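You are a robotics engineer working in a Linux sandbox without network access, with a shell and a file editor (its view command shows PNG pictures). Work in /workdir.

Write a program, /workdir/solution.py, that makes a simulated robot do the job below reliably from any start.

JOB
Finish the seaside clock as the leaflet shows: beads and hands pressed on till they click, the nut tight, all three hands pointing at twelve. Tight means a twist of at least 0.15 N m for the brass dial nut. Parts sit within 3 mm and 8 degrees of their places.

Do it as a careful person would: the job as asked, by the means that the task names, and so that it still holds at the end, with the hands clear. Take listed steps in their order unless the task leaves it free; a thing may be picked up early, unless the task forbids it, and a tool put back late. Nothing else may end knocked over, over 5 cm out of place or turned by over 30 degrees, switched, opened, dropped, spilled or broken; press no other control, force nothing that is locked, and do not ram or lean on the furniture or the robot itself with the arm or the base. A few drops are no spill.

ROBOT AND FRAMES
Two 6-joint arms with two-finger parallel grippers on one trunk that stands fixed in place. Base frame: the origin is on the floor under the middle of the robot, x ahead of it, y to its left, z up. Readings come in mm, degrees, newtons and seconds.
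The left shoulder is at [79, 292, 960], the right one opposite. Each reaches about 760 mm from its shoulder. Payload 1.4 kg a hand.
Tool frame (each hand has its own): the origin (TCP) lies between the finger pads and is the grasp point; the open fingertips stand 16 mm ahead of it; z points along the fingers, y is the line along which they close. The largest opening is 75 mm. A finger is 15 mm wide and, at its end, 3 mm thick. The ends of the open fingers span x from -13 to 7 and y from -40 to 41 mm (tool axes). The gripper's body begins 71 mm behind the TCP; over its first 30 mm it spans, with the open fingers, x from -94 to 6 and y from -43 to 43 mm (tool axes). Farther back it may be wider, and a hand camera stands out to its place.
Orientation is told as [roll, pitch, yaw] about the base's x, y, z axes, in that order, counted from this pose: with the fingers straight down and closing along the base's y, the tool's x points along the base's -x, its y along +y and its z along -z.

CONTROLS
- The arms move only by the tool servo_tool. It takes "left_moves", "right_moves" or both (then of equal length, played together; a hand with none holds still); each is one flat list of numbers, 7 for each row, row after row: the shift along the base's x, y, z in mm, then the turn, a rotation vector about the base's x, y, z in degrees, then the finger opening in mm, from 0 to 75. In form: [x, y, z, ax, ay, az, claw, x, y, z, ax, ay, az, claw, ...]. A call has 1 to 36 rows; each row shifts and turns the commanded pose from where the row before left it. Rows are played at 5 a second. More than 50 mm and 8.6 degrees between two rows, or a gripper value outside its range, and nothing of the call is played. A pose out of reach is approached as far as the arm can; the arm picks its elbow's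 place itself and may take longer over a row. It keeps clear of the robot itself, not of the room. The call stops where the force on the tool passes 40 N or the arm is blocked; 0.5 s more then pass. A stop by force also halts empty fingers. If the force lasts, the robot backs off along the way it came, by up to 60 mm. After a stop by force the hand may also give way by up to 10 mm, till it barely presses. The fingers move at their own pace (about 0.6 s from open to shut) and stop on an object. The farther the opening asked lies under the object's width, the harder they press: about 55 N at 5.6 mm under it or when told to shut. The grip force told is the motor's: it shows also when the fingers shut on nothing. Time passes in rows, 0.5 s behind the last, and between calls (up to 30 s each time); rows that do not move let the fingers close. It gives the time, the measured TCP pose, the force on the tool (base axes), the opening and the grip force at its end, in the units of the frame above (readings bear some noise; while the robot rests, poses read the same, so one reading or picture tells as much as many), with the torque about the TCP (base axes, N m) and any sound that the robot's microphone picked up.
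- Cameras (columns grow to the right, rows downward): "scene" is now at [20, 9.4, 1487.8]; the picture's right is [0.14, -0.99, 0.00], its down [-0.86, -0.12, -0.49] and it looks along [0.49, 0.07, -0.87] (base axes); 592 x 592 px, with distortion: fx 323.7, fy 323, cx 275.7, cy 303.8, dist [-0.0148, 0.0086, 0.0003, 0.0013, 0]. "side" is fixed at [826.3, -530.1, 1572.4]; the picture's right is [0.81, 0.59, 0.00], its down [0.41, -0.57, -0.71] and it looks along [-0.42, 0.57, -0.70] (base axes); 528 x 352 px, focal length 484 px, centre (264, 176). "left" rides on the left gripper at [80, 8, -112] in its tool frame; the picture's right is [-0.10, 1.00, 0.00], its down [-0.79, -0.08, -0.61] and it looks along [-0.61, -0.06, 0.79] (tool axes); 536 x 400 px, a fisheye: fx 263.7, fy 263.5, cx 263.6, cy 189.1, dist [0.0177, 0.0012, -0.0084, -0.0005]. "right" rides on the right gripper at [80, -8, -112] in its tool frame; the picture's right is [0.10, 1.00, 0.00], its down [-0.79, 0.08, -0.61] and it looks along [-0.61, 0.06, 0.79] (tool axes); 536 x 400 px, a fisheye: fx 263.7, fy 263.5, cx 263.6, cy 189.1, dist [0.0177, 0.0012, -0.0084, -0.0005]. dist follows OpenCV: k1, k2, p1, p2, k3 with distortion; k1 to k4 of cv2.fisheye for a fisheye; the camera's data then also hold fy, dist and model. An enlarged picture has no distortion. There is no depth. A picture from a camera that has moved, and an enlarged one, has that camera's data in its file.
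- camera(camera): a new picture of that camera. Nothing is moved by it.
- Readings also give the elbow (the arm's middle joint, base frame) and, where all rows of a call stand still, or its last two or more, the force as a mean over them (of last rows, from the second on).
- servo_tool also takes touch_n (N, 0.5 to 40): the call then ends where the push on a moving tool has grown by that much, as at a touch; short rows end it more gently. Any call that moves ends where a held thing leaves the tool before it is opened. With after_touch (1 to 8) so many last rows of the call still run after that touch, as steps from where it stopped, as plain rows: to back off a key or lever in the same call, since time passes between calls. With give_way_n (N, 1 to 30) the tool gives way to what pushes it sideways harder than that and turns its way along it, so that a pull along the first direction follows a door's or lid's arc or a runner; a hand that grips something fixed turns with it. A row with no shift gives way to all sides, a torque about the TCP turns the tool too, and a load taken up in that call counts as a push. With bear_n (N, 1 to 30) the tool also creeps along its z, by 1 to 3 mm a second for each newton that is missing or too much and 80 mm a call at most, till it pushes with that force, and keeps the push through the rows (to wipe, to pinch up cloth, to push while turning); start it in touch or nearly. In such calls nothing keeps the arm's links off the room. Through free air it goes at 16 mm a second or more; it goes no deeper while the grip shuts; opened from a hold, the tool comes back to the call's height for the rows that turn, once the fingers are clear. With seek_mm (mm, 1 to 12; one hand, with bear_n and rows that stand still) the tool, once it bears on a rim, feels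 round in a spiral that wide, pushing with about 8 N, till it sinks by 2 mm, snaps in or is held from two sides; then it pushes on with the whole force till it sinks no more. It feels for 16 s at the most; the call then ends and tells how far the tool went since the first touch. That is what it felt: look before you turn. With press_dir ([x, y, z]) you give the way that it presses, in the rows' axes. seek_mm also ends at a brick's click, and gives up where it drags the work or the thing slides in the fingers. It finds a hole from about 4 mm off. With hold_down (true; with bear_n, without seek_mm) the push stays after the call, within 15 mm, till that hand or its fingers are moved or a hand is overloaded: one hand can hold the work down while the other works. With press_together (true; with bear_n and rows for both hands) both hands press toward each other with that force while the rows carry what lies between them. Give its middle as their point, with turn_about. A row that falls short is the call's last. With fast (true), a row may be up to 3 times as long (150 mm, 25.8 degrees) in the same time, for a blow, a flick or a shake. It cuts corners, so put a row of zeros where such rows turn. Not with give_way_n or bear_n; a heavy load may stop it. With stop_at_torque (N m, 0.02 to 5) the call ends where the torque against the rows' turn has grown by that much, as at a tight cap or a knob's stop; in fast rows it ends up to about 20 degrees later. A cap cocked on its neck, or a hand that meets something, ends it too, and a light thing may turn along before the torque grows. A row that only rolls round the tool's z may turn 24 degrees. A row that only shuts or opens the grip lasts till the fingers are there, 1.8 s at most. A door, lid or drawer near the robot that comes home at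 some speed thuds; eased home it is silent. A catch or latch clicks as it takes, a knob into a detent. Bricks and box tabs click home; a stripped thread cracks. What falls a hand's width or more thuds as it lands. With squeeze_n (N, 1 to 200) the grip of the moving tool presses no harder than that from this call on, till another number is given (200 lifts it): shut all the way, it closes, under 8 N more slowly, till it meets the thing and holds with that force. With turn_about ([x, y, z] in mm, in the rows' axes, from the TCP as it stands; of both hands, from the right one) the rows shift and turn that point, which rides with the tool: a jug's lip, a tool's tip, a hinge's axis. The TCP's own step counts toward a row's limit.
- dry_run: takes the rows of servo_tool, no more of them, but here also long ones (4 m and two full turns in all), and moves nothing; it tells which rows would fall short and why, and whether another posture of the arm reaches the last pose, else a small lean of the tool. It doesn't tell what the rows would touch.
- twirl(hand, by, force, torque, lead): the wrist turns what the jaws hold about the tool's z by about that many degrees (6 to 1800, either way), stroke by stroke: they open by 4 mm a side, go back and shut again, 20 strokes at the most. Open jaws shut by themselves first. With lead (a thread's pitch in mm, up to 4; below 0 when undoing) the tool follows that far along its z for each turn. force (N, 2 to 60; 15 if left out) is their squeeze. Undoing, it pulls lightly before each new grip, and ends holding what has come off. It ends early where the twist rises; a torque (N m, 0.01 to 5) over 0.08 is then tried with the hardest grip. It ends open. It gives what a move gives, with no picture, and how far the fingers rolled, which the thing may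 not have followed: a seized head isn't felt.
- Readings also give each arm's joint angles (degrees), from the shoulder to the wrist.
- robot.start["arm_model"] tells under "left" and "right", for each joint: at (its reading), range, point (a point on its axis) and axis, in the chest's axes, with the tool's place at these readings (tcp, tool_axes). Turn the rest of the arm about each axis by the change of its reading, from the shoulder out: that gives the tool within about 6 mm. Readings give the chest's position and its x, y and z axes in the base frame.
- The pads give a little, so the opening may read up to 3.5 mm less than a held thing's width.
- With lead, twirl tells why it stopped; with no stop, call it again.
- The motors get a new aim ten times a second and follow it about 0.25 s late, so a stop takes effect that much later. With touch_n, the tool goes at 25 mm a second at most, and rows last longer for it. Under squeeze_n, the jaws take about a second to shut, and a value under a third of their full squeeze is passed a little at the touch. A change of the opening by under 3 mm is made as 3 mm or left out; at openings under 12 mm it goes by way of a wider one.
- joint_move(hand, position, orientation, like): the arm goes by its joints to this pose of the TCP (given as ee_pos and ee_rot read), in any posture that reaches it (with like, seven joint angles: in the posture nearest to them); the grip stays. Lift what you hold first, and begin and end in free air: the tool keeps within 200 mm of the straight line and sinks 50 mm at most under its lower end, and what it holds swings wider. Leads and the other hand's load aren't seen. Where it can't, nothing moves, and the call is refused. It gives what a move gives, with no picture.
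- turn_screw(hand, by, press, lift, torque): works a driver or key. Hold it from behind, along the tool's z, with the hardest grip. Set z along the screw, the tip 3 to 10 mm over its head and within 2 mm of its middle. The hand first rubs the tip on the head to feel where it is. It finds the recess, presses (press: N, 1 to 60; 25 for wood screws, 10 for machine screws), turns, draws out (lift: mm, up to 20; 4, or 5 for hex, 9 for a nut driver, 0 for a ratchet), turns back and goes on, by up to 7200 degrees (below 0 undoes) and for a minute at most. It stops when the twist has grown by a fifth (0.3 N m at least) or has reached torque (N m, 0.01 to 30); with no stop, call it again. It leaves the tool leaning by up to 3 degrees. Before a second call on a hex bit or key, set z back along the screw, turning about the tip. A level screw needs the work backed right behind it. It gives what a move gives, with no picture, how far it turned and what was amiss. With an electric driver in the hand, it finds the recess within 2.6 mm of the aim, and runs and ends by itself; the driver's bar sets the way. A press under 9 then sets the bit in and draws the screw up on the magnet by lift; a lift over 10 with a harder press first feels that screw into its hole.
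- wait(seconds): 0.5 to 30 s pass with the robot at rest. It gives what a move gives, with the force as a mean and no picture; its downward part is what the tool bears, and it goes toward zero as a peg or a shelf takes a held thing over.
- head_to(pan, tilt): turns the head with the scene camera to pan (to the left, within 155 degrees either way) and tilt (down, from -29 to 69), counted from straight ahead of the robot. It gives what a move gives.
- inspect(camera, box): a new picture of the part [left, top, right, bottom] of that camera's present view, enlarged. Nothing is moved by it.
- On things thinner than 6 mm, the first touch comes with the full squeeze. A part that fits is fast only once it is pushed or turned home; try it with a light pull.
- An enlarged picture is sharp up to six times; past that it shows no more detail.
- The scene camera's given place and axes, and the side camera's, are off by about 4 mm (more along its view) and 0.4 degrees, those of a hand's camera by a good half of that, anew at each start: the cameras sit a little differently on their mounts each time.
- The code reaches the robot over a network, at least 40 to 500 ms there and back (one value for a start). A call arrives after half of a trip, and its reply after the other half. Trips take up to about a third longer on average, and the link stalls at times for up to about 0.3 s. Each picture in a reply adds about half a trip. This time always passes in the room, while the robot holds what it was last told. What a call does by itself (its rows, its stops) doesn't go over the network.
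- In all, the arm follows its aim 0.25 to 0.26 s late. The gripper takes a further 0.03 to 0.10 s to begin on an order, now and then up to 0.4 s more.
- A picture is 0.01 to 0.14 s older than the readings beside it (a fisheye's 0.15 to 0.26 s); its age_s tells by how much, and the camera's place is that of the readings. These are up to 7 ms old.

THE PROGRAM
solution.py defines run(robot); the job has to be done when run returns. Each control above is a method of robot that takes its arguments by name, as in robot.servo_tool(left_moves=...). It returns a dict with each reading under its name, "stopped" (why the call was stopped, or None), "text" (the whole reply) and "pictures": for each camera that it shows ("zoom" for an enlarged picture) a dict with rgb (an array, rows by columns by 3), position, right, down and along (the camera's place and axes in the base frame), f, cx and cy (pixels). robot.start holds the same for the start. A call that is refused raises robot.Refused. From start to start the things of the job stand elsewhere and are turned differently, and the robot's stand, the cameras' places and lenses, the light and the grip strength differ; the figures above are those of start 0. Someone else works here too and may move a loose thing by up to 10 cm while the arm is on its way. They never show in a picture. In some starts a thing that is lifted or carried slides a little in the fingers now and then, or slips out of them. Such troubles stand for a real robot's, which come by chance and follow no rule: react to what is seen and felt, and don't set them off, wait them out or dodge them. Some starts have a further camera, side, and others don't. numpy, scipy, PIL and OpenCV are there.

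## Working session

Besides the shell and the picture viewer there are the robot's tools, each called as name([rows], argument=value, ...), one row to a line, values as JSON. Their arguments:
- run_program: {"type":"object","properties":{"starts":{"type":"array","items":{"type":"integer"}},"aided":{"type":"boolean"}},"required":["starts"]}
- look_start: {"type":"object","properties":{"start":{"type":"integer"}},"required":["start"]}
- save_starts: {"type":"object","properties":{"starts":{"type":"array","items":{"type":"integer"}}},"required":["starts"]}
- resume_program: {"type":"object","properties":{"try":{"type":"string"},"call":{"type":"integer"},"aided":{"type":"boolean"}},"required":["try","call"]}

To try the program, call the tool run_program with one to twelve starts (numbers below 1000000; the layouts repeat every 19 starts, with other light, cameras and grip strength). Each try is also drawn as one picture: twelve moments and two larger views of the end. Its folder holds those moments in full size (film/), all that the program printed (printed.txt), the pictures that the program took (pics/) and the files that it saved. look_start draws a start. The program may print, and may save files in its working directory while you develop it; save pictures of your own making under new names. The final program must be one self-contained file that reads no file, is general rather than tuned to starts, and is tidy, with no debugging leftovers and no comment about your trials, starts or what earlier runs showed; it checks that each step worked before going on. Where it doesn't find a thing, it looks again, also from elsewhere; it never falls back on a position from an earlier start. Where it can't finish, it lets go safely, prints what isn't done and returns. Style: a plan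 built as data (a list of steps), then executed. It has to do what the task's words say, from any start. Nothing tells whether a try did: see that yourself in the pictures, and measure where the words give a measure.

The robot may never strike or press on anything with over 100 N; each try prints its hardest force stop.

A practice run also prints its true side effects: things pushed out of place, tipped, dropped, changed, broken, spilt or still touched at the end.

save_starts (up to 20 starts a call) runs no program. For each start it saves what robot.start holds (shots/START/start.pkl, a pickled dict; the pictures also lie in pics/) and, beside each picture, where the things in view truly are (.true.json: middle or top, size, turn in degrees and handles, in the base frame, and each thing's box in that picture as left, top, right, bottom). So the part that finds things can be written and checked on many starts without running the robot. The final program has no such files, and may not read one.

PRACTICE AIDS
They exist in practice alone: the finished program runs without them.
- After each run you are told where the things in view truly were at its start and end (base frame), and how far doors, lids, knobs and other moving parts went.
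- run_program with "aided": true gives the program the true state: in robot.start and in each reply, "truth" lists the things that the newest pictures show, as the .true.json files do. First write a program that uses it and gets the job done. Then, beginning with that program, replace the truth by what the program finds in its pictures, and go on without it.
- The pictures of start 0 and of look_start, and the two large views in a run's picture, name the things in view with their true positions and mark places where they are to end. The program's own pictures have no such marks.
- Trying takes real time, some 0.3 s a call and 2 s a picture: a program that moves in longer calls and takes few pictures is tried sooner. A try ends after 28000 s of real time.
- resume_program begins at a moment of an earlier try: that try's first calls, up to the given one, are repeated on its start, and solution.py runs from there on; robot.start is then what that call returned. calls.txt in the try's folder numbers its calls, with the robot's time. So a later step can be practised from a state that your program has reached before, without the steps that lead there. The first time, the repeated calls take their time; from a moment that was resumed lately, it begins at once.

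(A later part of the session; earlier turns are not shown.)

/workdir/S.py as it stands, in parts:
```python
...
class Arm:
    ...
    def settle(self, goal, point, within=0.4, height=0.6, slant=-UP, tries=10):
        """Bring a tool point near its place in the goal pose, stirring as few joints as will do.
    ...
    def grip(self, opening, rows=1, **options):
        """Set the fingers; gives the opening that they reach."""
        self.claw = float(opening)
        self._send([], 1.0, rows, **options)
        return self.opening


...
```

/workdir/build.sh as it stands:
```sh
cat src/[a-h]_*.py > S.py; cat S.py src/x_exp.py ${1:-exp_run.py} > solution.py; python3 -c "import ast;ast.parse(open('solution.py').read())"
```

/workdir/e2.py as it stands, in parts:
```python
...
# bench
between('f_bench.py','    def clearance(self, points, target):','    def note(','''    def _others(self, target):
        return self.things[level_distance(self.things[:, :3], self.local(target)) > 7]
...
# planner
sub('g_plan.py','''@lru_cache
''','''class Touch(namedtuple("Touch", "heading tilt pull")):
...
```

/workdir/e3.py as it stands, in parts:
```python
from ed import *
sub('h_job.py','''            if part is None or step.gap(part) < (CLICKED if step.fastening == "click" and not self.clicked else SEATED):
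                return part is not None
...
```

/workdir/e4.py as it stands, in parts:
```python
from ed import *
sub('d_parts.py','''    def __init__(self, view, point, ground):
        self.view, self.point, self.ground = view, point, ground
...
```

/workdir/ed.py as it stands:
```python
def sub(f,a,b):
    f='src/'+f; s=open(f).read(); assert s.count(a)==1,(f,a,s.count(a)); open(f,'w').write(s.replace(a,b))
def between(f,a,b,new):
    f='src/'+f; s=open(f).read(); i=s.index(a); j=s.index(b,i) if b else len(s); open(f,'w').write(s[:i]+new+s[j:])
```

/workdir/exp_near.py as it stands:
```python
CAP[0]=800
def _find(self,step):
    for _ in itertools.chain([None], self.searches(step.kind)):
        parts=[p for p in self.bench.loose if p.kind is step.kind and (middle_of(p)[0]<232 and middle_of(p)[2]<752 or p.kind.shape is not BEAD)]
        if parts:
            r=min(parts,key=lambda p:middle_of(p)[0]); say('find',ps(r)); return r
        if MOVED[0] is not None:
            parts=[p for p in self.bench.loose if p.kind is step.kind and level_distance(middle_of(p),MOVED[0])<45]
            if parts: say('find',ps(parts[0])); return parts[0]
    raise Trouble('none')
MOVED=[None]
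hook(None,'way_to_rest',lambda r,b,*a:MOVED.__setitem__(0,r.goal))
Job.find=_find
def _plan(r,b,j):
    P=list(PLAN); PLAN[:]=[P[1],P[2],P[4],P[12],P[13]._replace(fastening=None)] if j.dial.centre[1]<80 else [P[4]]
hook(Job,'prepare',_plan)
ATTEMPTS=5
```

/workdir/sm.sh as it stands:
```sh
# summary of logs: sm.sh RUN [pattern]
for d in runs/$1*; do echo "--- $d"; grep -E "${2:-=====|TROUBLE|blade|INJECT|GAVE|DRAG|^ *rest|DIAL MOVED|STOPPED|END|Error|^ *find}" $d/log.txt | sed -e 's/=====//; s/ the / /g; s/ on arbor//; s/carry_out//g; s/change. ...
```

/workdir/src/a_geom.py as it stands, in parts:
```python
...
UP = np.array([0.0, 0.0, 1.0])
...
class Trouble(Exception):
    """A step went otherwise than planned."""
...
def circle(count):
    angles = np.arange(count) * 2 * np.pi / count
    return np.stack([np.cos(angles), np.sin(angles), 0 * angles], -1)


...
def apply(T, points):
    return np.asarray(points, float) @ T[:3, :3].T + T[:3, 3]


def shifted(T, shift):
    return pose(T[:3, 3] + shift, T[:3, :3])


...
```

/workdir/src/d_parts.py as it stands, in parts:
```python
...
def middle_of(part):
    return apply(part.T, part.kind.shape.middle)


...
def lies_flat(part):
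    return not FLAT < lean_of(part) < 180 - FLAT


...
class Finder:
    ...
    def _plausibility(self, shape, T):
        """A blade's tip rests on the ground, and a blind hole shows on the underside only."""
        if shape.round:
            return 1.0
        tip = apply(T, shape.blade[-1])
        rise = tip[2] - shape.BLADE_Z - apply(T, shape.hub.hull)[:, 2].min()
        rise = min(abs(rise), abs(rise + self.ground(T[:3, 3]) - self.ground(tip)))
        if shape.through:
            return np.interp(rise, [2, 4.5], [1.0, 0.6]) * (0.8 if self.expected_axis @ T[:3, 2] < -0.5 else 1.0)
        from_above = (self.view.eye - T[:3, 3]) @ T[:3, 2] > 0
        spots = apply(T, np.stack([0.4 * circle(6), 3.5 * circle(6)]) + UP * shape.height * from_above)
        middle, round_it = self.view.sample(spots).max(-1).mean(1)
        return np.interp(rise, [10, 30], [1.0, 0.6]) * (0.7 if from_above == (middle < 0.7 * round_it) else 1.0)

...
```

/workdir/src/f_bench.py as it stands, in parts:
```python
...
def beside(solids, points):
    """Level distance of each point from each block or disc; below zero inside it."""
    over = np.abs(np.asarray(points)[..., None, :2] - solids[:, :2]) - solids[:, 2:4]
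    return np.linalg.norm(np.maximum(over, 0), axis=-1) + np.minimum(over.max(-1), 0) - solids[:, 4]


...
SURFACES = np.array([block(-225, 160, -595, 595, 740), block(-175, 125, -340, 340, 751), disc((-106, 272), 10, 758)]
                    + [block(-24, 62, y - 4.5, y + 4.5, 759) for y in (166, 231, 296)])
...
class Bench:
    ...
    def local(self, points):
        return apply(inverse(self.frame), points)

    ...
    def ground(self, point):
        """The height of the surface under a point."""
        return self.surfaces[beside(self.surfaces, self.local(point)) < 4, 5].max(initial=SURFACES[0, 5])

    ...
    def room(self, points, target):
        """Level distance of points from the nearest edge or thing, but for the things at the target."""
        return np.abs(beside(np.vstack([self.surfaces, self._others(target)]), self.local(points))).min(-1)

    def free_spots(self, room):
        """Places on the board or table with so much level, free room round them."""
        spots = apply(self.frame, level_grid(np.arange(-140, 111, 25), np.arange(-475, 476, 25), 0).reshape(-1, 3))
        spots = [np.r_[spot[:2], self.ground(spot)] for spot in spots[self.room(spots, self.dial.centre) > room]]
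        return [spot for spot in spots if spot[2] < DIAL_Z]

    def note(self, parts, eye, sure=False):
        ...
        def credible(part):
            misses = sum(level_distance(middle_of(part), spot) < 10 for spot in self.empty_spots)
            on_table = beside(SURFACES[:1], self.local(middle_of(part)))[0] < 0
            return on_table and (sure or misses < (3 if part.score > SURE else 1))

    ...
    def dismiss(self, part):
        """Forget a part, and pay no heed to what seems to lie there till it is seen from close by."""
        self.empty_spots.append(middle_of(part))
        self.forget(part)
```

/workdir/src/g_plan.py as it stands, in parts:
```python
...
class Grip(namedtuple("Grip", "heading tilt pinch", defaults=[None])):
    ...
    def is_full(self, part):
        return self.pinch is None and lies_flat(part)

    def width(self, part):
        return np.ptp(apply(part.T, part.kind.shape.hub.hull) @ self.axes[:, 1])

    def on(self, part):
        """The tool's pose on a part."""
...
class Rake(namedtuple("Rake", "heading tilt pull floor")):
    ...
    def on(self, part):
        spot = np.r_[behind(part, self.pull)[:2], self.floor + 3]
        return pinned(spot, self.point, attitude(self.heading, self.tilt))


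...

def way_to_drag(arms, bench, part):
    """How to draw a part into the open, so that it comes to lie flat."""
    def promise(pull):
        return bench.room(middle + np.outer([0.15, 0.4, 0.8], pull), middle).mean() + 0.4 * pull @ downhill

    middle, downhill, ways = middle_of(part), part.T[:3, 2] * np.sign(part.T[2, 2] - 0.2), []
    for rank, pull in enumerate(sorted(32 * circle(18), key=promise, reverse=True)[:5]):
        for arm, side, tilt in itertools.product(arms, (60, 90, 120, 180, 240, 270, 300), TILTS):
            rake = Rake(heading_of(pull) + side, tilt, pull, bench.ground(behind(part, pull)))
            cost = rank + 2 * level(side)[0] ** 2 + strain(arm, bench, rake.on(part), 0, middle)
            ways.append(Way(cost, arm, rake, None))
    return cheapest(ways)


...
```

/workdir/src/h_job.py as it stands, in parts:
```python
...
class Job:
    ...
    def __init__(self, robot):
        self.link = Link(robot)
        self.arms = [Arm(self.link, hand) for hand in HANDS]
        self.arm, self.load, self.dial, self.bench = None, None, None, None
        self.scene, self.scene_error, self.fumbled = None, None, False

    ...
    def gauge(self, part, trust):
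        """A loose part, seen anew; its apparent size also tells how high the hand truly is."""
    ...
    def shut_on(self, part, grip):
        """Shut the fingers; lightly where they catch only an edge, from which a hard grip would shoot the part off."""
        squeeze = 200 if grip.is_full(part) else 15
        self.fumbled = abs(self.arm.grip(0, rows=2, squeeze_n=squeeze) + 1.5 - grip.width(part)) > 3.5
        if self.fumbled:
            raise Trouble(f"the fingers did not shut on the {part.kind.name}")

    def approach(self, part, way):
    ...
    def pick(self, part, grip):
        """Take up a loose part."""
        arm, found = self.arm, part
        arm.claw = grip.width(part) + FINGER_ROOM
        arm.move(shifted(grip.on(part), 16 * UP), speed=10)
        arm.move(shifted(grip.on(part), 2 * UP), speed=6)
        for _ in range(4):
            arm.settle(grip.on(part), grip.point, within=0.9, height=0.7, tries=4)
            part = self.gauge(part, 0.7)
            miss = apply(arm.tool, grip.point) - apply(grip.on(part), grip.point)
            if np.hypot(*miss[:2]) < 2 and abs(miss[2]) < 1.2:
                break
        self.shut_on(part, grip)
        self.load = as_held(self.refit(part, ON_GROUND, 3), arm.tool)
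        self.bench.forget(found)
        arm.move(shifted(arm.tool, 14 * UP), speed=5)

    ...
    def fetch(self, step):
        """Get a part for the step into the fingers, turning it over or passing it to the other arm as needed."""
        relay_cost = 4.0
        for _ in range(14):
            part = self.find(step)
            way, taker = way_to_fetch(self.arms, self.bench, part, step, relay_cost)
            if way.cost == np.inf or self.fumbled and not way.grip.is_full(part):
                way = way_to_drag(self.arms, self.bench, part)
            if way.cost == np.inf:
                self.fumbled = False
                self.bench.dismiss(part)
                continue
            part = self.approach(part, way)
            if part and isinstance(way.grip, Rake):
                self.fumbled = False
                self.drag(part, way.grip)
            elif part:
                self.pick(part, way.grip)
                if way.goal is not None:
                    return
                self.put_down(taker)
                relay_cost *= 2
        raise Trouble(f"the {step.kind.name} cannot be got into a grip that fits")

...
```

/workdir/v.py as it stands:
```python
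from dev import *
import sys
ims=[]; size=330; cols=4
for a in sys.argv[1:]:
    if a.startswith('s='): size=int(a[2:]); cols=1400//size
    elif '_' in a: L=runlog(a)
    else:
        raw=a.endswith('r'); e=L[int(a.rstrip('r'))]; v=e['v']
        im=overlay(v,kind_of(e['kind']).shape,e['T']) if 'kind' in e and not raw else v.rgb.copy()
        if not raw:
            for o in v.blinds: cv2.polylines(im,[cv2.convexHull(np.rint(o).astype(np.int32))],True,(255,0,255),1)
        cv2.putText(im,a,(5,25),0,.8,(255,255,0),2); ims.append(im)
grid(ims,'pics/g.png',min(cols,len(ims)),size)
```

```bash
cd /workdir && grep -E "examine (224|226|228) " runs/024_start131/log.txt; grep -E "examine.*lean4" runs/024_start120/log.txt runs/024_start124/log.txt runs/024_start126/log.txt | cut -c1-190; python3 v.py s=280 024_start131 224r 224 024_start126 38r 029_start22 243r
```

```text
examine 224 white bead s0.61 lean0 hd-77 [ 576.4 -277.6  740. ] -> white bead s0.51 lean0 hd-41 [ 573.4 -280.4  740. ]
runs/024_start120/log.txt:  examine 207 pink bead s0.52 lean4 hd-37 [ 356.1 -436.2  740.8] -> pink bead s0.64 lean0 hd-23 [ 357.4 -437.3  740. ]
runs/024_start120/log.txt:examine 260 white bead s0.75 lean0 hd-29 [ 543.9 -308.6  751. ] -> white bead s0.53 lean49 hd-172 [ 539.5 -308.7  757.6]
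runs/024_start120/log.txt:examine 262 white bead s0.53 lean49 hd-172 [ 539.5 -308.7  757.6] -> white bead s0.62 lean0 hd-149 [ 541.5 -309.4  751. ]
runs/024_start124/log.txt:examine 96 yellow bead s0.60 lean44 hd179 [ 236.5 -179.9  746.2] -> yellow bead s0.79 lean44 hd177 [ 235.  -181.3  746.2]
runs/024_start126/log.txt:examine 38 red bead s0.84 lean66 hd146 [ 370.6 -149.   758.8] -> red bead s0.44 lean46 hd147 [ 360.9 -145.   757.4]
```

View /workdir/pics/g.png

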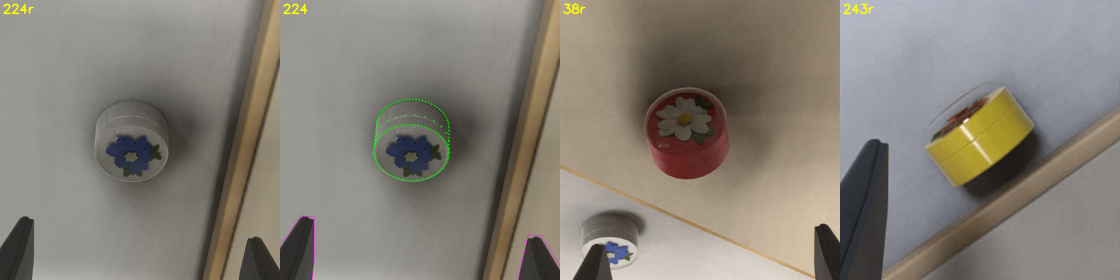

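```bash
cd /workdir && cat > e1.py <<'EOF'
from ed import *
sub('d_parts.py','''        """A blade's tip rests on the ground, and a blind hole shows on the underside only."""
        if shape.round:
            return 1.0
''','''        """A round part leans only at an edge, a blade's tip rests on the ground, and a blind hole is underneath."""
        if shape.round:
            leans, round_it = 0.3 < abs(T[2, 2]) < 0.93, apply(T, shape.middle) + (shape.radius + 8) * circle(6)
            return 0.75 if leans and len({self.ground(point) for point in round_it}) == 1 else 1.0
''')
sub('f_bench.py','''    def free_spots(self''','''    def inland(self, point):
        """How far inside the table's edge a point is."""
        return -beside(SURFACES[:1], self.local(point))[0]

    def free_spots(self''')
sub('f_bench.py','''            on_table = beside(SURFACES[:1], self.local(middle_of(part)))[0] < 0
            return on_table and (sure''','''            return self.inland(middle_of(part)) > 0 and (sure''')
between('g_plan.py','def way_to_drag(','        for arm, side, tilt in itertools','''def way_to_drag(arms, bench, part):
    """How to draw a part into the open, so that it comes to lie flat; never toward the table's edge."""
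    def promise(pull):
        return (bench.room(middle + np.outer([0.15, 0.4, 0.8], pull), middle).mean() + 0.4 * pull @ downhill
                + 0.3 * min(middle[0] + pull[0], 260))

    middle, downhill, ways = middle_of(part), part.T[:3, 2] * np.sign(part.T[2, 2] - 0.2), []
    pulls = [pull for pull in 32 * circle(18) if bench.inland(middle + pull) > min(bench.inland(middle), 25)]
    for rank, pull in enumerate(sorted(pulls, key=promise, reverse=True)[:5]):
''')
sub('h_job.py',"self.scene, self.scene_error, self.fumbled = None, None, False","self.scene, self.scene_error, self.fumbles = None, None, 0")
sub('h_job.py','''        self.fumbled = abs(self.arm.grip(0, rows=2, squeeze_n=squeeze) + 1.5 - grip.width(part)) > 3.5
        if self.fumbled:
            raise Trouble(f"the fingers did not shut on the {part.kind.name}")
''','''        if abs(self.arm.grip(0, rows=2, squeeze_n=squeeze) + 1.5 - grip.width(part)) > 3.5:
            self.fumbles += 1
            raise Trouble(f"the fingers did not shut on the {part.kind.name}")
        self.fumbles = 0
''')
sub('h_job.py','''            if way.cost == np.inf or self.fumbled and not way.grip.is_full(part):
                way = way_to_drag(self.arms, self.bench, part)
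            if way.cost == np.inf:
                self.fumbled = False
                self.bench.dismiss(part)''','''            if way.cost == np.inf or self.fumbles > 2 * lies_flat(part) and not way.grip.is_full(part):
                way = min(way_to_drag(self.arms, self.bench, part), way, key=lambda way: way.cost == np.inf)
            if way.cost == np.inf:
                self.bench.dismiss(part)''')
sub('h_job.py','''                self.fumbled = False
                self.drag''','''                self.fumbles = 0
                self.drag''')
sub('h_job.py','''        """Take up a loose part."""
        arm, found = self.arm, part
''','''        """Take up a loose part. A pinch goes as deep as the place lets it."""
        arm, found = self.arm, part
        deeper = -UP * (grip.pinch or 0) * min(1.2 + self.fumbles, 3)
''')
sub('h_job.py','''            arm.settle(grip.on(part), grip.point, within=0.9, height=0.7, tries=4)
            part = self.gauge(part, 0.7)
            miss = apply(arm.tool, grip.point) - apply(grip.on(part), grip.point)
''','''            arm.settle(shifted(grip.on(part), deeper), grip.point, within=0.9, height=0.7, tries=4)
            part = self.gauge(part, 0.7)
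            miss = apply(arm.tool, grip.point) - apply(grip.on(part), grip.point) - deeper
''')
EOF
PYTHONPATH=. python3 e1.py && sh build.sh && python3 lint.py && export OMP_NUM_THREADS=1 && python3 reg.py exam 024 022 | grep -o "^[0-9a-z_]*\|\[[^]]*\]" | grep -v "None was None" | tr '\n' ' '; cat t4.py
```

```text
once run
024_start114 024_start116 024_start117 024_start119 [230:w0.70/87 was w0.00/92] [232:w0.62/91 was w0.00/124] 024_start120 [260:w0.50 was w0.00/49] 024_start122 024_start123 [220:w0.66/92 was w0.00/163] 024_start124 024_start126 [36:r0.86/88 was r0.00/65] 024_start127 024_start131 024_start132 022_start76 [59:h0.31/149 was h0.00/32] [62:None was h0.00/35] [63:h0.32/146 was h0.00/32] [64:h0.32/147 was h0.00/31] [67:h0.45/40 was h0.00/35] [69:h0.41/36 was h0.00/33] [70:h0.40/37 was h0.00/35] [72:h0.28/35 was h0.00/33] [74:h0.37/35 was h0.00/32] [75:h0.45/37 was h0.00/34] [77:h0.28/35 was h0.00/33] [78:h0.33/36 was h0.00/33] [80:h0.39/35 was h0.00/35] [81:h0.42/32 was h0.00/32] 022_start77 [106:h0.37/172 was h0.00] [110:h0.45/172 was h0.00] [196:None was h0.00/18] 022_start81 022_start83 022_start86 022_start88 [124:s0.28 was s0.00] [156:s0.25 was s0.00] 022_start91 [91:m0.32/33 was m0.00/35] 022_start94 [86:None was m0.00/88] [87:m0.34 was m0.00/49] [88:m0.29 was m0.00/48] [120:None was m0.00/49] [121:None was m0.00/49] [123:None was m0.00/89] [124:None was m0.00] [125:m0.27/95 was m0.00/87] [126:None was m0.00/14] [127:m0.48/89 was m0.00/12] [142:m0.40/88 was m0.00/47] [143:m0.23/49 was m0.00/52] [145:None was m0.00/88] [146:None was m0.00/51] [147:None was m0.00/50] [150:m0.27/86 was m0.00/89] [151:m0.24/152 was m0.00/15] [152:m0.27 was m0.00/89] [153:None was m0.00/51] [154:m0.24/29 was m0.00] [155:m0.28/87 was m0.00/90] [156:m0.23/25 was m0.00/18]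 [157:m0.22/89 was m0.00/94] [158:m0.23/169 was m0.00/17] [159:None was m0.00/33] [176:None was m0.00/91] [177:m0.29/11 was m0.00/91] [179:m0.23/31 was m0.00] [180:None was m0.00/57] [181:None was m0.00] [182:None was m0.00/128] [183:None was m0.00] [184:m0.23/126 was None] [224:m0.23/92 was m0.00/99] [225:None was m0.00] [226:None was m0.00/89] [227:m0.31 was m0.00/16] [228:m0.25/26 was m0.00] [243:m0.29/174 was m0.00] [244:m0.36/89 was m0.00/26] [245:None was m0.00] [247:m0.25 was m0.00/88] [248:m0.32/171 was m0.00] [249:m0.26/86 was m0.00/96] from dev import *
from S import *
import time,sys
class R: pass
for i in map(int,sys.argv[1:]):
    r=R(); r.start=start(i); link=Link(r); arms=[Arm(link,h) for h in HANDS]
    c,a=board(i); OFF=float(os.environ.get("OFF",0)); c=c+[OFF,0]; d=Dial.__new__(Dial); d.T=pose([*c,DIAL_Z],turn([0,0,a])); b=Bench(d,[0,0])
    P=[]
    for t in things(i):
        for k in KINDS[:6]:
            if k.name.split()[0] in t['name'].split() and ('bead' in k.name)==('bead' in t['name']):
                ax=turn([0,0,90 if t['tilt']==88 else a])@turn([0,-t['tilt'],0]); p=np.array(t["centre"],float)+[OFF,0,0]
                g=b.ground(p) if t['tilt'] in(0,180) else 740
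                P.append(Part(k,pinned(np.r_[p[:2],g+k.shape.drop(ax)],k.shape.middle,ax),.8))
    for k,y in zip(KINDS[6:],(296,231,166)): P.append(Part(k,b.frame@pose([-10,y,759]),.8))
    EYE=np.array([20,9,1488.]); b.loose=P; b.update(); out=[]; t0=time.time()
    for s in PLAN:
        c=[p for p in b.loose if p.kind is s.kind]
        if not c: out.append('MISSING'); continue
        p=min(c,key=lambda p:level_distance(middle_of(p),apply(d.T,s.post.foot))+3*lean_of(p))
        txt=s.kind.name[0]+':'; rc=4
        for n in range(5):
            try: w,tk=way_to_fetch(arms,b,p,s,rc)
            except Trouble as e: txt+=str(e); break
            if tk is None: txt+='DRAG%.0f'%way_to_drag(arms,b,p).cost; b.forget(p); break
            if not p.kind.shape.round: txt+='o%d'%wrap(w.grip.heading-heading_of(p.T[:,0]))
            txt+='%s%d(%.0f)'%(w.arm.hand[0].upper(),w.grip.tilt,w.cost)+('' if w.grip.pinch is None else 'P%s'%w.grip.pinch); b.forget(p)
            if w.goal is not None: break
            h=as_held(p,w.grip.on(p)); rest=way_to_rest(w.arm,b,h,tk); ax=rest.grip.axes@h.T[:3,:3]; l=angle_between(ax[:,2],UP)
            tgt=UP if l<60 else -UP if l>120 else unit(ax[:,2]*[1,1,0]); ax=swing(ax[:,2],tgt)@ax
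            txt+='>t%d/l%d@%d,%d>'%(round(tool_tilt(rest.grip.axes)),l,*rest.goal[:2])
            p=p._replace(T=pinned(rest.goal+UP*p.kind.shape.drop(ax),p.kind.shape.middle,ax)); b.loose.append(p); b.update(); rc*=2
        if s.kind is NUT: txt+='sweep%d/t%d'%(lambda w:(w.goal,w.grip.tilt))(widest_stroke(arms,b,p._replace(T=d.T@s.pose)))
        out+=[txt]*(len(txt)>10 or 'DRAG' in txt); b.fitted.append(p._replace(T=s.pose)); b.update()
    print(i,'%.0fs'%(time.time()-t0),' '.join(out))
```

```bash
cd /workdir && cat exp_run.py exp_near.py > exp2.py && sh build.sh exp2.py && python3 t4.py 2 3 && python3 -c "
import os;os.chdir('/tmp');import sys;sys.path.insert(0,'/workdir');import solution;print('ok')"
```

```text
2 31s y:R-8(1)>t-4/l3@296,-9>L12(0) p:L-20(64)>t-16/l176@379,237>L44(40)>t-36/l99@335,413>L44(8)>t-36/l10@335,413>L16(1) n:L-4(2)sweep160/t0
3 41s y:R-16(4)P1>t-12/l3@307,-30>R12(0) y:R-12(34)P1>t12/l88@355,-191>R40(10)>t-36/l13@383,-323>R28(2) p:R44(47)>t-36/l100@383,-323>R40(8)>t-36/l14@383,-323>R28(3) w:R-4(1)>t0/l3@307,-30>L12(0) n:L-4(9)P0.5>t-36/l20@342,166>L12(0)sweep160/t0
ok
```

run_program(starts=[22,117,41,60,116,21,40,59])

```text
start 22: the program ran to its end; ended at 849 s after 801 calls; force stops 0; side effects: none; picture: runs/030_start22/film.png
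truly, at the start (base frame, mm): white dial collar middle [359.0, 335.0, 761.0], turned -100.0 degrees; red flower bead middle [264.0, -252.0, 757.0], turned 49.0 degrees; pink flower bead middle [203.0, 26.0, 746.0], turned 137.0 degrees; white flower bead middle [370.0, -141.0, 757.0], turned -66.0 degrees; yellow flower bead middle [218.0, -272.0, 749.0], turned -9.0 degrees; white flower bead middle [300.0, -133.0, 757.0], turned 6.0 degrees; pink flower bead middle [421.0, -192.0, 757.0], turned -125.0 degrees; yellow flower bead middle [403.0, -95.0, 757.0], turned -100.0 degrees; pink flower bead middle [290.0, -178.0, 757.0], turned 173.0 degrees; white flower bead middle [241.0, -210.0, 757.0], turned 15.0 degrees; yellow flower bead middle [195.0, -106.0, 746.0], turned -93.0 degrees; white flower bead middle [375.0, -254.0, 757.0], turned -100.0 degrees; pink flower bead middle [357.0, -81.0, 757.0], turned -1.0 degrees; brass dial nut middle [270.0, 264.0, 751.0], turned 25.0 degrees; hour hand middle [476.0, 339.0, 762.0], turned -100.0 degrees; minute hand middle [474.0, 274.0, 762.0], turned -100.0 degrees
truly, at the end (base frame, mm): white dial collar middle [359.0, 335.0, 761.0], turned -100.0 degrees; red flower bead middle [264.0, -252.0, 757.0], turned 49.0 degrees; pink flower bead middle [203.0, 26.0, 746.0], turned 137.0 degrees; white flower bead middle [370.0, -141.0, 757.0], turned -66.0 degrees; yellow flower bead middle [401.0, -25.0, 779.0], turned -87.0 degrees; white flower bead middle [300.0, -133.0, 757.0], turned 6.0 degrees; pink flower bead middle [421.0, -192.0, 757.0], turned -125.0 degrees; yellow flower bead middle [403.0, -95.0, 757.0], turned -100.0 degrees; pink flower bead middle [290.0, -178.0, 757.0], turned 173.0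 degrees; white flower bead middle [241.0, -210.0, 757.0], turned 15.0 degrees; yellow flower bead middle [337.0, -161.0, 757.0], turned -58.0 degrees; white flower bead middle [375.0, -254.0, 757.0], turned -100.0 degrees; pink flower bead middle [357.0, -81.0, 757.0], turned -1.0 degrees; brass dial nut middle [270.0, 264.0, 751.0], turned 24.0 degrees; hour hand middle [476.0, 339.0, 762.0], turned -100.0 degrees; minute hand middle [474.0, 274.0, 762.0], turned -100.0 degrees
CRASH r(r,b,*a,**k)
              ~~~~~^^^^^^^^^^^^
  File "solution.py", line 2107, in _call
    if NC[0]>CAP[0]: raise RuntimeError('cap')
                     ^^^^^^^^^^^^^^^^^^^^^^^^^
RuntimeError: cap

start 117: the program ran to its end; ended at 818 s after 801 calls; force stops 0; side effects: none; picture: runs/030_start117/film.png
truly, at the start (base frame, mm): white dial collar middle [359.0, 335.0, 761.0], turned -100.0 degrees; red flower bead middle [264.0, -252.0, 757.0], turned 49.0 degrees; pink flower bead middle [203.0, 26.0, 746.0], turned 137.0 degrees; white flower bead middle [370.0, -141.0, 757.0], turned -66.0 degrees; yellow flower bead middle [218.0, -272.0, 749.0], turned -9.0 degrees; white flower bead middle [300.0, -133.0, 757.0], turned 6.0 degrees; pink flower bead middle [421.0, -192.0, 757.0], turned -125.0 degrees; yellow flower bead middle [403.0, -95.0, 757.0], turned -100.0 degrees; pink flower bead middle [290.0, -178.0, 757.0], turned 173.0 degrees; white flower bead middle [241.0, -210.0, 757.0], turned 15.0 degrees; yellow flower bead middle [195.0, -106.0, 746.0], turned -93.0 degrees; white flower bead middle [375.0, -254.0, 757.0], turned -100.0 degrees; pink flower bead middle [357.0, -81.0, 757.0], turned -1.0 degrees; brass dial nut middle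 [270.0, 264.0, 751.0], turned 25.0 degrees; hour hand middle [476.0, 339.0, 762.0], turned -100.0 degrees; minute hand middle [474.0, 274.0, 762.0], turned -100.0 degrees
truly, at the end (base frame, mm): white dial collar middle [359.0, 335.0, 761.0], turned -100.0 degrees; red flower bead middle [264.0, -252.0, 757.0], turned 49.0 degrees; pink flower bead middle [203.0, 26.0, 746.0], turned 137.0 degrees; white flower bead middle [370.0, -141.0, 757.0], turned -66.0 degrees; yellow flower bead middle [401.0, -25.0, 779.0], turned 155.0 degrees; white flower bead middle [300.0, -133.0, 757.0], turned 6.0 degrees; pink flower bead middle [421.0, -192.0, 757.0], turned -125.0 degrees; yellow flower bead middle [403.0, -95.0, 757.0], turned -100.0 degrees; pink flower bead middle [290.0, -178.0, 757.0], turned 173.0 degrees; white flower bead middle [241.0, -210.0, 757.0], turned 15.0 degrees; yellow flower bead middle [336.0, -164.0, 757.0], turned -62.0 degrees; white flower bead middle [375.0, -254.0, 757.0], turned -100.0 degrees; pink flower bead middle [357.0, -81.0, 757.0], turned -1.0 degrees; brass dial nut middle [270.0, 264.0, 751.0], turned 24.0 degrees; hour hand middle [476.0, 339.0, 762.0], turned -100.0 degrees; minute hand middle [474.0, 274.0, 762.0], turned -100.0 degrees
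CRASH r(r,b,*a,**k)
              ~~~~~^^^^^^^^^^^^
  File "solution.py", line 2107, in _call
    if NC[0]>CAP[0]: raise RuntimeError('cap')
                     ^^^^^^^^^^^^^^^^^^^^^^^^^
RuntimeError: cap

start 41: the program ran to its end; ended at 879 s after 801 calls; force stops 0; side effects: none; picture: runs/030_start41/film.png
truly, at the start (base frame, mm): white dial collar middle [359.0, 335.0, 761.0], turned -100.0 degrees; red flower bead middle [265.0, -252.0, 757.0], turned 49.0 degrees; pink flower bead middle [203.0, 26.0, 746.0], turned 137.0 degrees; white flower bead middle [370.0, -141.0, 757.0], turned -66.0 degrees; yellow flower bead middle [218.0, -272.0, 749.0], turned -9.0 degrees; white flower bead middle [300.0, -133.0, 757.0], turned 6.0 degrees; pink flower bead middle [421.0, -192.0, 757.0], turned -125.0 degrees; yellow flower bead middle [403.0, -95.0, 757.0], turned -100.0 degrees; pink flower bead middle [290.0, -178.0, 757.0], turned 173.0 degrees; white flower bead middle [241.0, -210.0, 757.0], turned 15.0 degrees; yellow flower bead middle [195.0, -106.0, 746.0], turned -93.0 degrees; white flower bead middle [375.0, -254.0, 757.0], turned -100.0 degrees; pink flower bead middle [357.0, -81.0, 757.0], turned -1.0 degrees; brass dial nut middle [270.0, 265.0, 751.0], turned 25.0 degrees; hour hand middle [475.0, 340.0, 762.0], turned -100.0 degrees; minute hand middle [474.0, 274.0, 762.0], turned -100.0 degrees
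truly, at the end (base frame, mm): white dial collar middle [359.0, 335.0, 761.0], turned -100.0 degrees; red flower bead middle [265.0, -252.0, 757.0], turned 49.0 degrees; pink flower bead middle [203.0, 26.0, 746.0], turned 137.0 degrees; white flower bead middle [370.0, -141.0, 757.0], turned -66.0 degrees; yellow flower bead middle [401.0, -25.0, 779.0], turned -144.0 degrees; white flower bead middle [300.0, -133.0, 757.0], turned 6.0 degrees; pink flower bead middle [421.0, -192.0, 757.0], turned -125.0 degrees; yellow flower bead middle [403.0, -95.0, 757.0], turned -100.0 degrees; pink flower bead middle [290.0, -178.0, 757.0], turned 173.0 degrees; white flower bead middle [241.0, -210.0, 757.0], turned 15.0 degrees; yellow flower bead middle [337.0, -163.0, 757.0], turned -60.0 degrees; white flower bead middle [375.0, -254.0, 757.0], turned -100.0 degrees; pink flower bead middle [357.0, -81.0, 757.0], turned -1.0 degrees; brass dial nut middle [270.0, 265.0, 751.0], turned 24.0 degrees; hour hand middle [475.0, 340.0, 762.0], turned -100.0 degrees; minute hand middle [474.0, 274.0, 762.0], turned -100.0 degrees
CRASH r(r,b,*a,**k)
              ~~~~~^^^^^^^^^^^^
  File "solution.py", line 2107, in _call
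    if NC[0]>CAP[0]: raise RuntimeError('cap')
                     ^^^^^^^^^^^^^^^^^^^^^^^^^
RuntimeError: cap

start 60: the program ran to its end; ended at 1193 s after 801 calls; force stops 0; side effects: none; picture: runs/030_start60/film.png
truly, at the start (base frame, mm): white dial collar middle [359.0, 335.0, 761.0], turned -100.0 degrees; red flower bead middle [265.0, -252.0, 757.0], turned 49.0 degrees; pink flower bead middle [203.0, 26.0, 746.0], turned 137.0 degrees; white flower bead middle [370.0, -141.0, 757.0], turned -66.0 degrees; yellow flower bead middle [218.0, -272.0, 749.0], turned -9.0 degrees; white flower bead middle [300.0, -133.0, 757.0], turned 6.0 degrees; pink flower bead middle [421.0, -192.0, 757.0], turned -125.0 degrees; yellow flower bead middle [403.0, -95.0, 757.0], turned -100.0 degrees; pink flower bead middle [290.0, -178.0, 757.0], turned 173.0 degrees; white flower bead middle [241.0, -210.0, 757.0], turned 15.0 degrees; yellow flower bead middle [195.0, -106.0, 746.0], turned -93.0 degrees; white flower bead middle [375.0, -254.0, 757.0], turned -100.0 degrees; pink flower bead middle [357.0, -81.0, 757.0], turned -1.0 degrees; brass dial nut middle [270.0, 265.0, 751.0], turned 25.0 degrees; hour hand middle [475.0, 340.0, 762.0], turned -100.0 degrees; minute hand middle [474.0, 274.0, 762.0], turned -100.0 degrees
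truly, at the end (base frame, mm): white dial collar middle [359.0, 335.0, 761.0], turned -100.0 degrees; red flower bead middle [265.0, -252.0, 757.0], turned 49.0 degrees; pink flower bead middle [203.0, 26.0, 746.0], turned 137.0 degrees; white flower bead middle [370.0, -141.0, 757.0], turned -66.0 degrees; yellow flower bead middle [401.0, -25.0, 779.0], turned -143.0 degrees; white flower bead middle [300.0, -133.0, 757.0], turned 6.0 degrees; pink flower bead middle [421.0, -192.0, 757.0], turned -125.0 degrees; yellow flower bead middle [403.0, -95.0, 757.0], turned -100.0 degrees; pink flower bead middle [290.0, -178.0, 757.0], turned 173.0 degrees; white flower bead middle [241.0, -210.0, 757.0], turned 15.0 degrees; yellow flower bead middle [382.0, -195.0, 757.0], turned -72.0 degrees; white flower bead middle [375.0, -254.0, 757.0], turned -100.0 degrees; pink flower bead middle [357.0, -81.0, 757.0], turned -1.0 degrees; brass dial nut middle [270.0, 265.0, 751.0], turned 24.0 degrees; hour hand middle [475.0, 340.0, 762.0], turned -100.0 degrees; minute hand middle [474.0, 274.0, 762.0], turned -100.0 degrees
CRASH r(r,b,*a,**k)
              ~~~~~^^^^^^^^^^^^
  File "solution.py", line 2107, in _call
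    if NC[0]>CAP[0]: raise RuntimeError('cap')
                     ^^^^^^^^^^^^^^^^^^^^^^^^^
RuntimeError: cap

start 116: the program ran to its end; ended at 314 s after 264 calls; force stops 0; side effects: none; picture: runs/030_start116/film.png
truly, at the start (base frame, mm): white dial collar middle [296.0, 385.0, 761.0], turned -92.0 degrees; red flower bead middle [415.0, -274.0, 746.0], turned 156.0 degrees; pink flower bead middle [185.0, 3.0, 746.0], turned -152.0 degrees; white flower bead middle [412.0, -77.0, 757.0], turned 179.0 degrees; yellow flower bead middle [243.0, -217.0, 757.0], turned 74.0 degrees; white flower bead middle [335.0, -86.0, 757.0], turned -92.0 degrees; pink flower bead middle [405.0, -123.0, 757.0], turned -119.0 degrees; yellow flower bead middle [438.0, -35.0, 757.0], turned 44.0 degrees; pink flower bead middle [353.0, -136.0, 757.0], turned 122.0 degrees; white flower bead middle [277.0, -159.0, 757.0], turned 23.0 degrees; yellow flower bead middle [225.0, -82.0, 757.0], turned 16.0 degrees; white flower bead middle [433.0, -184.0, 757.0], turned -80.0 degrees; pink flower bead middle [322.0, -49.0, 757.0], turned 129.0 degrees; brass dial nut middle [240.0, 249.0, 755.0], turned 110.0 degrees; hour hand middle [411.0, 406.0, 762.0], turned -92.0 degrees; minute hand middle [419.0, 341.0, 762.0], turned -92.0 degrees
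truly, at the end (base frame, mm): white dial collar middle [296.0, 385.0, 761.0], turned -92.0 degrees; red flower bead middle [415.0, -274.0, 746.0], turned 156.0 degrees; pink flower bead middle [457.0, 71.0, 779.0], turned -154.0 degrees; white flower bead middle [412.0, -77.0, 757.0], turned 179.0 degrees; yellow flower bead middle [243.0, -217.0, 757.0], turned 74.0 degrees; white flower bead middle [335.0, -86.0, 757.0], turned -92.0 degrees; pink flower bead middle [405.0, -123.0, 757.0], turned -119.0 degrees; yellow flower bead middle [438.0, -35.0, 757.0], turned 44.0 degrees; pink flower bead middle [353.0, -135.0, 757.0], turned 122.0 degrees; white flower bead middle [277.0, -159.0, 757.0], turned 23.0 degrees; yellow flower bead middle [225.0, -82.0, 757.0], turned 16.0 degrees; white flower bead middle [433.0, -184.0, 757.0], turned -80.0 degrees; pink flower bead middle [322.0, -49.0, 757.0], turned 129.0 degrees; brass dial nut middle [240.0, 249.0, 755.0], turned 110.0 degrees; hour hand middle [411.0, 406.0, 762.0], turned -92.0 degrees; minute hand middle [419.0, 341.0, 762.0], turned -92.0 degrees
Not done: the red bead on the pin at 12; the yellow bead on the pin at 3; the yellow bead on the pin at 6; the yellow bead on the pin at 9; the pink bead on the pin at 5; the pink bead on the pin at 7; the pink bead on the pin at 11; the white bead on the pin at 2; the white bead on the pin at 4; the white bead on the pin at 8; the white bead on the pin at 10; the collar on the arbor; the nut on the arbor; the hour hand on the arbor; the minute hand on the arbor; the second hand on the arbor.

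start 21: the program ran to its end; ended at 274 s after 195 calls; force stops 0; side effects: none; picture: runs/030_start21/film.png
truly, at the start (base frame, mm): white dial collar middle [296.0, 385.0, 761.0], turned -92.0 degrees; red flower bead middle [415.0, -274.0, 746.0], turned 156.0 degrees; pink flower bead middle [185.0, 3.0, 746.0], turned -152.0 degrees; white flower bead middle [412.0, -77.0, 757.0], turned 179.0 degrees; yellow flower bead middle [243.0, -217.0, 757.0], turned 74.0 degrees; white flower bead middle [335.0, -86.0, 757.0], turned -92.0 degrees; pink flower bead middle [405.0, -123.0, 757.0], turned -119.0 degrees; yellow flower bead middle [438.0, -35.0, 757.0], turned 44.0 degrees; pink flower bead middle [353.0, -136.0, 757.0], turned 122.0 degrees; white flower bead middle [277.0, -159.0, 757.0], turned 23.0 degrees; yellow flower bead middle [225.0, -82.0, 757.0], turned 16.0 degrees; white flower bead middle [433.0, -184.0, 757.0], turned -80.0 degrees; pink flower bead middle [322.0, -49.0, 757.0], turned 129.0 degrees; brass dial nut middle [240.0, 249.0, 755.0], turned 110.0 degrees; hour hand middle [411.0, 406.0, 762.0], turned -92.0 degrees; minute hand middle [419.0, 341.0, 762.0], turned -92.0 degrees
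truly, at the end (base frame, mm): white dial collar middle [296.0, 385.0, 761.0], turned -92.0 degrees; red flower bead middle [415.0, -274.0, 746.0], turned 156.0 degrees; pink flower bead middle [457.0, 71.0, 779.0], turned -74.0 degrees; white flower bead middle [412.0, -77.0, 757.0], turned 179.0 degrees; yellow flower bead middle [243.0, -217.0, 757.0], turned 74.0 degrees; white flower bead middle [335.0, -86.0, 757.0], turned -92.0 degrees; pink flower bead middle [405.0, -123.0, 757.0], turned -119.0 degrees; yellow flower bead middle [438.0, -35.0, 757.0], turned 44.0 degrees; pink flower bead middle [353.0, -135.0, 757.0], turned 122.0 degrees; white flower bead middle [277.0, -159.0, 757.0], turned 23.0 degrees; yellow flower bead middle [225.0, -82.0, 757.0], turned 16.0 degrees; white flower bead middle [433.0, -184.0, 757.0], turned -80.0 degrees; pink flower bead middle [322.0, -49.0, 757.0], turned 129.0 degrees; brass dial nut middle [240.0, 249.0, 755.0], turned 110.0 degrees; hour hand middle [411.0, 406.0, 762.0], turned -92.0 degrees; minute hand middle [419.0, 341.0, 762.0], turned -92.0 degrees
Not done: the red bead on the pin at 12; the yellow bead on the pin at 3; the yellow bead on the pin at 6; the yellow bead on the pin at 9; the pink bead on the pin at 5; the pink bead on the pin at 7; the pink bead on the pin at 11; the white bead on the pin at 2; the white bead on the pin at 4; the white bead on the pin at 8; the white bead on the pin at 10; the collar on the arbor; the nut on the arbor; the hour hand on the arbor; the minute hand on the arbor; the second hand on the arbor.

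start 40: the program ran to its end; ended at 285 s after 183 calls; force stops 0; side effects: none; picture: runs/030_start40/film.png
truly, at the start (base frame, mm): white dial collar middle [296.0, 385.0, 761.0], turned -92.0 degrees; red flower bead middle [415.0, -274.0, 746.0], turned 156.0 degrees; pink flower bead middle [185.0, 3.0, 746.0], turned -152.0 degrees; white flower bead middle [412.0, -77.0, 757.0], turned 179.0 degrees; yellow flower bead middle [243.0, -217.0, 757.0], turned 74.0 degrees; white flower bead middle [335.0, -86.0, 757.0], turned -92.0 degrees; pink flower bead middle [405.0, -123.0, 757.0], turned -119.0 degrees; yellow flower bead middle [438.0, -35.0, 757.0], turned 44.0 degrees; pink flower bead middle [353.0, -136.0, 757.0], turned 122.0 degrees; white flower bead middle [277.0, -159.0, 757.0], turned 23.0 degrees; yellow flower bead middle [225.0, -82.0, 757.0], turned 16.0 degrees; white flower bead middle [433.0, -184.0, 757.0], turned -80.0 degrees; pink flower bead middle [322.0, -49.0, 757.0], turned 129.0 degrees; brass dial nut middle [240.0, 249.0, 755.0], turned 110.0 degrees; hour hand middle [411.0, 406.0, 762.0], turned -92.0 degrees; minute hand middle [419.0, 341.0, 762.0], turned -92.0 degrees
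truly, at the end (base frame, mm): white dial collar middle [296.0, 385.0, 761.0], turned -92.0 degrees; red flower bead middle [415.0, -274.0, 746.0], turned 156.0 degrees; pink flower bead middle [457.0, 71.0, 779.0], turned -112.0 degrees; white flower bead middle [412.0, -77.0, 757.0], turned 179.0 degrees; yellow flower bead middle [243.0, -217.0, 757.0], turned 74.0 degrees; white flower bead middle [335.0, -86.0, 757.0], turned -92.0 degrees; pink flower bead middle [405.0, -123.0, 757.0], turned -119.0 degrees; yellow flower bead middle [438.0, -35.0, 757.0], turned 44.0 degrees; pink flower bead middle [353.0, -135.0, 757.0], turned 122.0 degrees; white flower bead middle [277.0, -159.0, 757.0], turned 23.0 degrees; yellow flower bead middle [225.0, -82.0, 757.0], turned 16.0 degrees; white flower bead middle [433.0, -184.0, 757.0], turned -80.0 degrees; pink flower bead middle [322.0, -49.0, 757.0], turned 129.0 degrees; brass dial nut middle [240.0, 249.0, 755.0], turned 110.0 degrees; hour hand middle [411.0, 406.0, 762.0], turned -92.0 degrees; minute hand middle [419.0, 341.0, 762.0], turned -92.0 degrees
Not done: the red bead on the pin at 12; the yellow bead on the pin at 3; the yellow bead on the pin at 6; the yellow bead on the pin at 9; the pink bead on the pin at 5; the pink bead on the pin at 7; the pink bead on the pin at 11; the white bead on the pin at 2; the white bead on the pin at 4; the white bead on the pin at 8; the white bead on the pin at 10; the collar on the arbor; the nut on the arbor; the hour hand on the arbor; the minute hand on the arbor; the second hand on the arbor.

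start 59: the program ran to its end; ended at 250 s after 189 calls; force stops 0; side effects: none; picture: runs/030_start59/film.png
truly, at the start (base frame, mm): white dial collar middle [296.0, 385.0, 761.0], turned -92.0 degrees; red flower bead middle [415.0, -274.0, 746.0], turned 156.0 degrees; pink flower bead middle [185.0, 3.0, 746.0], turned -152.0 degrees; white flower bead middle [412.0, -77.0, 757.0], turned 179.0 degrees; yellow flower bead middle [243.0, -217.0, 757.0], turned 74.0 degrees; white flower bead middle [335.0, -86.0, 757.0], turned -92.0 degrees; pink flower bead middle [405.0, -123.0, 757.0], turned -119.0 degrees; yellow flower bead middle [438.0, -35.0, 757.0], turned 44.0 degrees; pink flower bead middle [353.0, -136.0, 757.0], turned 122.0 degrees; white flower bead middle [277.0, -159.0, 757.0], turned 23.0 degrees; yellow flower bead middle [225.0, -82.0, 757.0], turned 16.0 degrees; white flower bead middle [433.0, -184.0, 757.0], turned -80.0 degrees; pink flower bead middle [322.0, -49.0, 757.0], turned 129.0 degrees; brass dial nut middle [240.0, 249.0, 755.0], turned 110.0 degrees; hour hand middle [411.0, 406.0, 762.0], turned -92.0 degrees; minute hand middle [419.0, 341.0, 762.0], turned -92.0 degrees
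truly, at the end (base frame, mm): white dial collar middle [296.0, 385.0, 761.0], turned -92.0 degrees; red flower bead middle [415.0, -274.0, 746.0], turned 156.0 degrees; pink flower bead middle [457.0, 71.0, 779.0], turned -21.0 degrees; white flower bead middle [412.0, -77.0, 757.0], turned 179.0 degrees; yellow flower bead middle [243.0, -217.0, 757.0], turned 74.0 degrees; white flower bead middle [335.0, -86.0, 757.0], turned -92.0 degrees; pink flower bead middle [405.0, -123.0, 757.0], turned -119.0 degrees; yellow flower bead middle [438.0, -35.0, 757.0], turned 44.0 degrees; pink flower bead middle [353.0, -135.0, 757.0], turned 122.0 degrees; white flower bead middle [277.0, -159.0, 757.0], turned 23.0 degrees; yellow flower bead middle [225.0, -82.0, 757.0], turned 16.0 degrees; white flower bead middle [433.0, -184.0, 757.0], turned -80.0 degrees; pink flower bead middle [322.0, -49.0, 757.0], turned 129.0 degrees; brass dial nut middle [240.0, 249.0, 755.0], turned 110.0 degrees; hour hand middle [411.0, 406.0, 762.0], turned -92.0 degrees; minute hand middle [419.0, 341.0, 762.0], turned -92.0 degrees
Not done: the red bead on the pin at 12; the yellow bead on the pin at 3; the yellow bead on the pin at 6; the yellow bead on the pin at 9; the pink bead on the pin at 5; the pink bead on the pin at 7; the pink bead on the pin at 11; the white bead on the pin at 2; the white bead on the pin at 4; the white bead on the pin at 8; the white bead on the pin at 10; the collar on the arbor; the nut on the arbor; the hour hand on the arbor; the minute hand on the arbor; the second hand on the arbor.
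```

```bash
cd /workdir; sh sm.sh 030_start22 "=====|TROUBLE|DRAG|^ *rest|STOPPED|HOOKERR|^ *find|^way" 75 1700; sh sm.sh 030_start60 "=====|TROUBLE|DRAG|STOPPED|HOOKERR|^ *find|^way" 70 1200;  sh sm.sh 030 "TROUBLE|DRAG|STOPPED|HOOKERR|HELD" 60 300
```

```text
--- runs/030_start22
yellow bead on pin at 3 call 46 t 63.6;find yellow bead s0.53 lean17 hd152 [ 200.3 -101.7 742.6];way right cost 15.7 hd 352 tilt -16 pinch 0.5 RELAY to right 2.3s;rest 5.0 hd 27 tilt -20 lean 9 [ 338.7 -159. 751. ];find yellow bead s0.64 lean14 hd-175 [209.5 31.2 742.2];way left cost 5.2 hd 5 tilt -20 pinch None RELAY to left 1.5s;find yellow bead s0.41 lean93 hd81 [ 221.5 -269.7 749.2];way right cost 34.4 hd 351 tilt -12 pinch 1 RELAY to right 3.6s;rest 33.0 hd 21 tilt 12 lean 90 [ 358.8 -188. 751. ];find yellow bead s0.55 lean88 hd113 [ 355.6 -194.6 759.9];way left cost 4.0 hd 293 tilt 44 pinch None RELAY to left 1.8s;find yellow bead s0.74 lean88 hd-70 [ 358. -200.5 759.8];way right cost 10.5 hd 110 tilt 40 pinch None RELAY to right 1.6s;rest 9.8 hd -66 tilt -36 lean 10 [ 385.8 -319.9 740. ];find yellow bead s0.71 lean0 hd-26 [ 386.5 -321.9 740. ];way right cost 0.3 hd -4 tilt 12 pinch None direct 1.4s;yellow bead on pin at 6 call 177 t 235.6;TROUBLE none | call 291 pic 104 | fetch _find;yellow bead on pin at 6 AGAIN call 307 t 356.9;TROUBLE none | call 432 pic 154 | fetch _find;yellow bead on pin at 6 AGAIN call 448 t 496.0;TROUBLE none | call 573 pic 204 | fetch _find;yellow bead on pin at 6 AGAIN call 589 t 633.9;TROUBLE none | call 714 pic 254 | fetch _find;yellow bead on pin at 6 AGAIN call 730 t 771.8;finder = Finder(self.arm.look(point, 110), point, self.bench.ground);

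--- runs/030_start60
yellow bead on pin at 3 call 46 t 82.5;find yellow bead s0.57 lean17 hd151 [ 195.7 -110.2 742.5];way right cost 15.7 hd 351 tilt -16 pinch 0.5 RELAY to right 2.4s;find yellow bead s0.81 lean0 hd-84 [ 191.9 -110.9 740. ];way right cost 3.9 hd -5 tilt -16 pinch 1 RELAY to right 4.5s;find yellow bead s0.48 lean92 hd80 [ 215.3 -278.7 749.1];way right cost 34.4 hd 350 tilt -12 pinch 1 RELAY to right 3.4s;find yellow bead s0.50 lean86 hd-96 [ 379.4 -325.6 748.8];way right cost 8.9 hd 84 tilt 40 pinch None RELAY to right 1.6s;find yellow bead s0.82 lean0 hd-51 [ 380.9 -331.4 740. ];way right cost 0.3 hd -6 tilt 12 pinch None direct 1.5s;yellow bead on pin at 6 call 163 t 273.3;TROUBLE none | call 277 pic 102 | fetch _find;yellow bead on pin at 6 AGAIN call 293 t 449.4;TROUBLE none | call 412 pic 151 | fetch _find;yellow bead on pin at 6 AGAIN call 428 t 641.7;TROUBLE none | call 553 pic 201 | fetch _find;yellow bead on pin at 6 AGAIN call 569 t 843.5;TROUBLE none | call 694 pic 251 | fetch _find;yellow bead on pin at 6 AGAIN call 710 t 1047.2;

--- runs/030_start116

--- runs/030_start117
TROUBLE none | call 282 pic 103 | fetch _find;TROUBLE none | call 423 pic 153 | fetch _find;TROUBLE none | call 558 pic 202 | fetch _find;TROUBLE none | call 693 pic 251 | fetch _find;

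--- runs/030_start21

--- runs/030_start22
TROUBLE none | call 291 pic 104 | fetch _find;TROUBLE none | call 432 pic 154 | fetch _find;TROUBLE none | call 573 pic 204 | fetch _find;TROUBLE none | call 714 pic 254 | fetch _find;

--- runs/030_start40

--- runs/030_start41
TROUBLE none | call 284 pic 102 | fetch _find;TROUBLE none | call 419 pic 151 | fetch _find;TROUBLE none | call 554 pic 200 | fetch _find;TROUBLE none | call 689 pic 249 | fetch _find;

--- runs/030_start59

--- runs/030_start60
TROUBLE none | call 277 pic 102 | fetch _find;TROUBLE none | call 412 pic 151 | fetch _find;TROUBLE none | call 553 pic 201 | fetch _find;TROUBLE none | call 694 pic 251 | fetch _find;
```

```bash
cd /workdir && sh build.sh && rm -rf src_031 && cp -r src src_031 && tail -5 solution.py && df -h /workdir | tail -1
```

```text
_run=run
def run(robot):
  try: _run(robot)
  except Exception: say(traceback.format_exc()); print('CRASH',traceback.format_exc()[-200:])
  finally: say('END call',NC[0],'cpu %.0f'%time.process_time()); dump()
/dev/vda        252G  8.8G   73G  11% /
```

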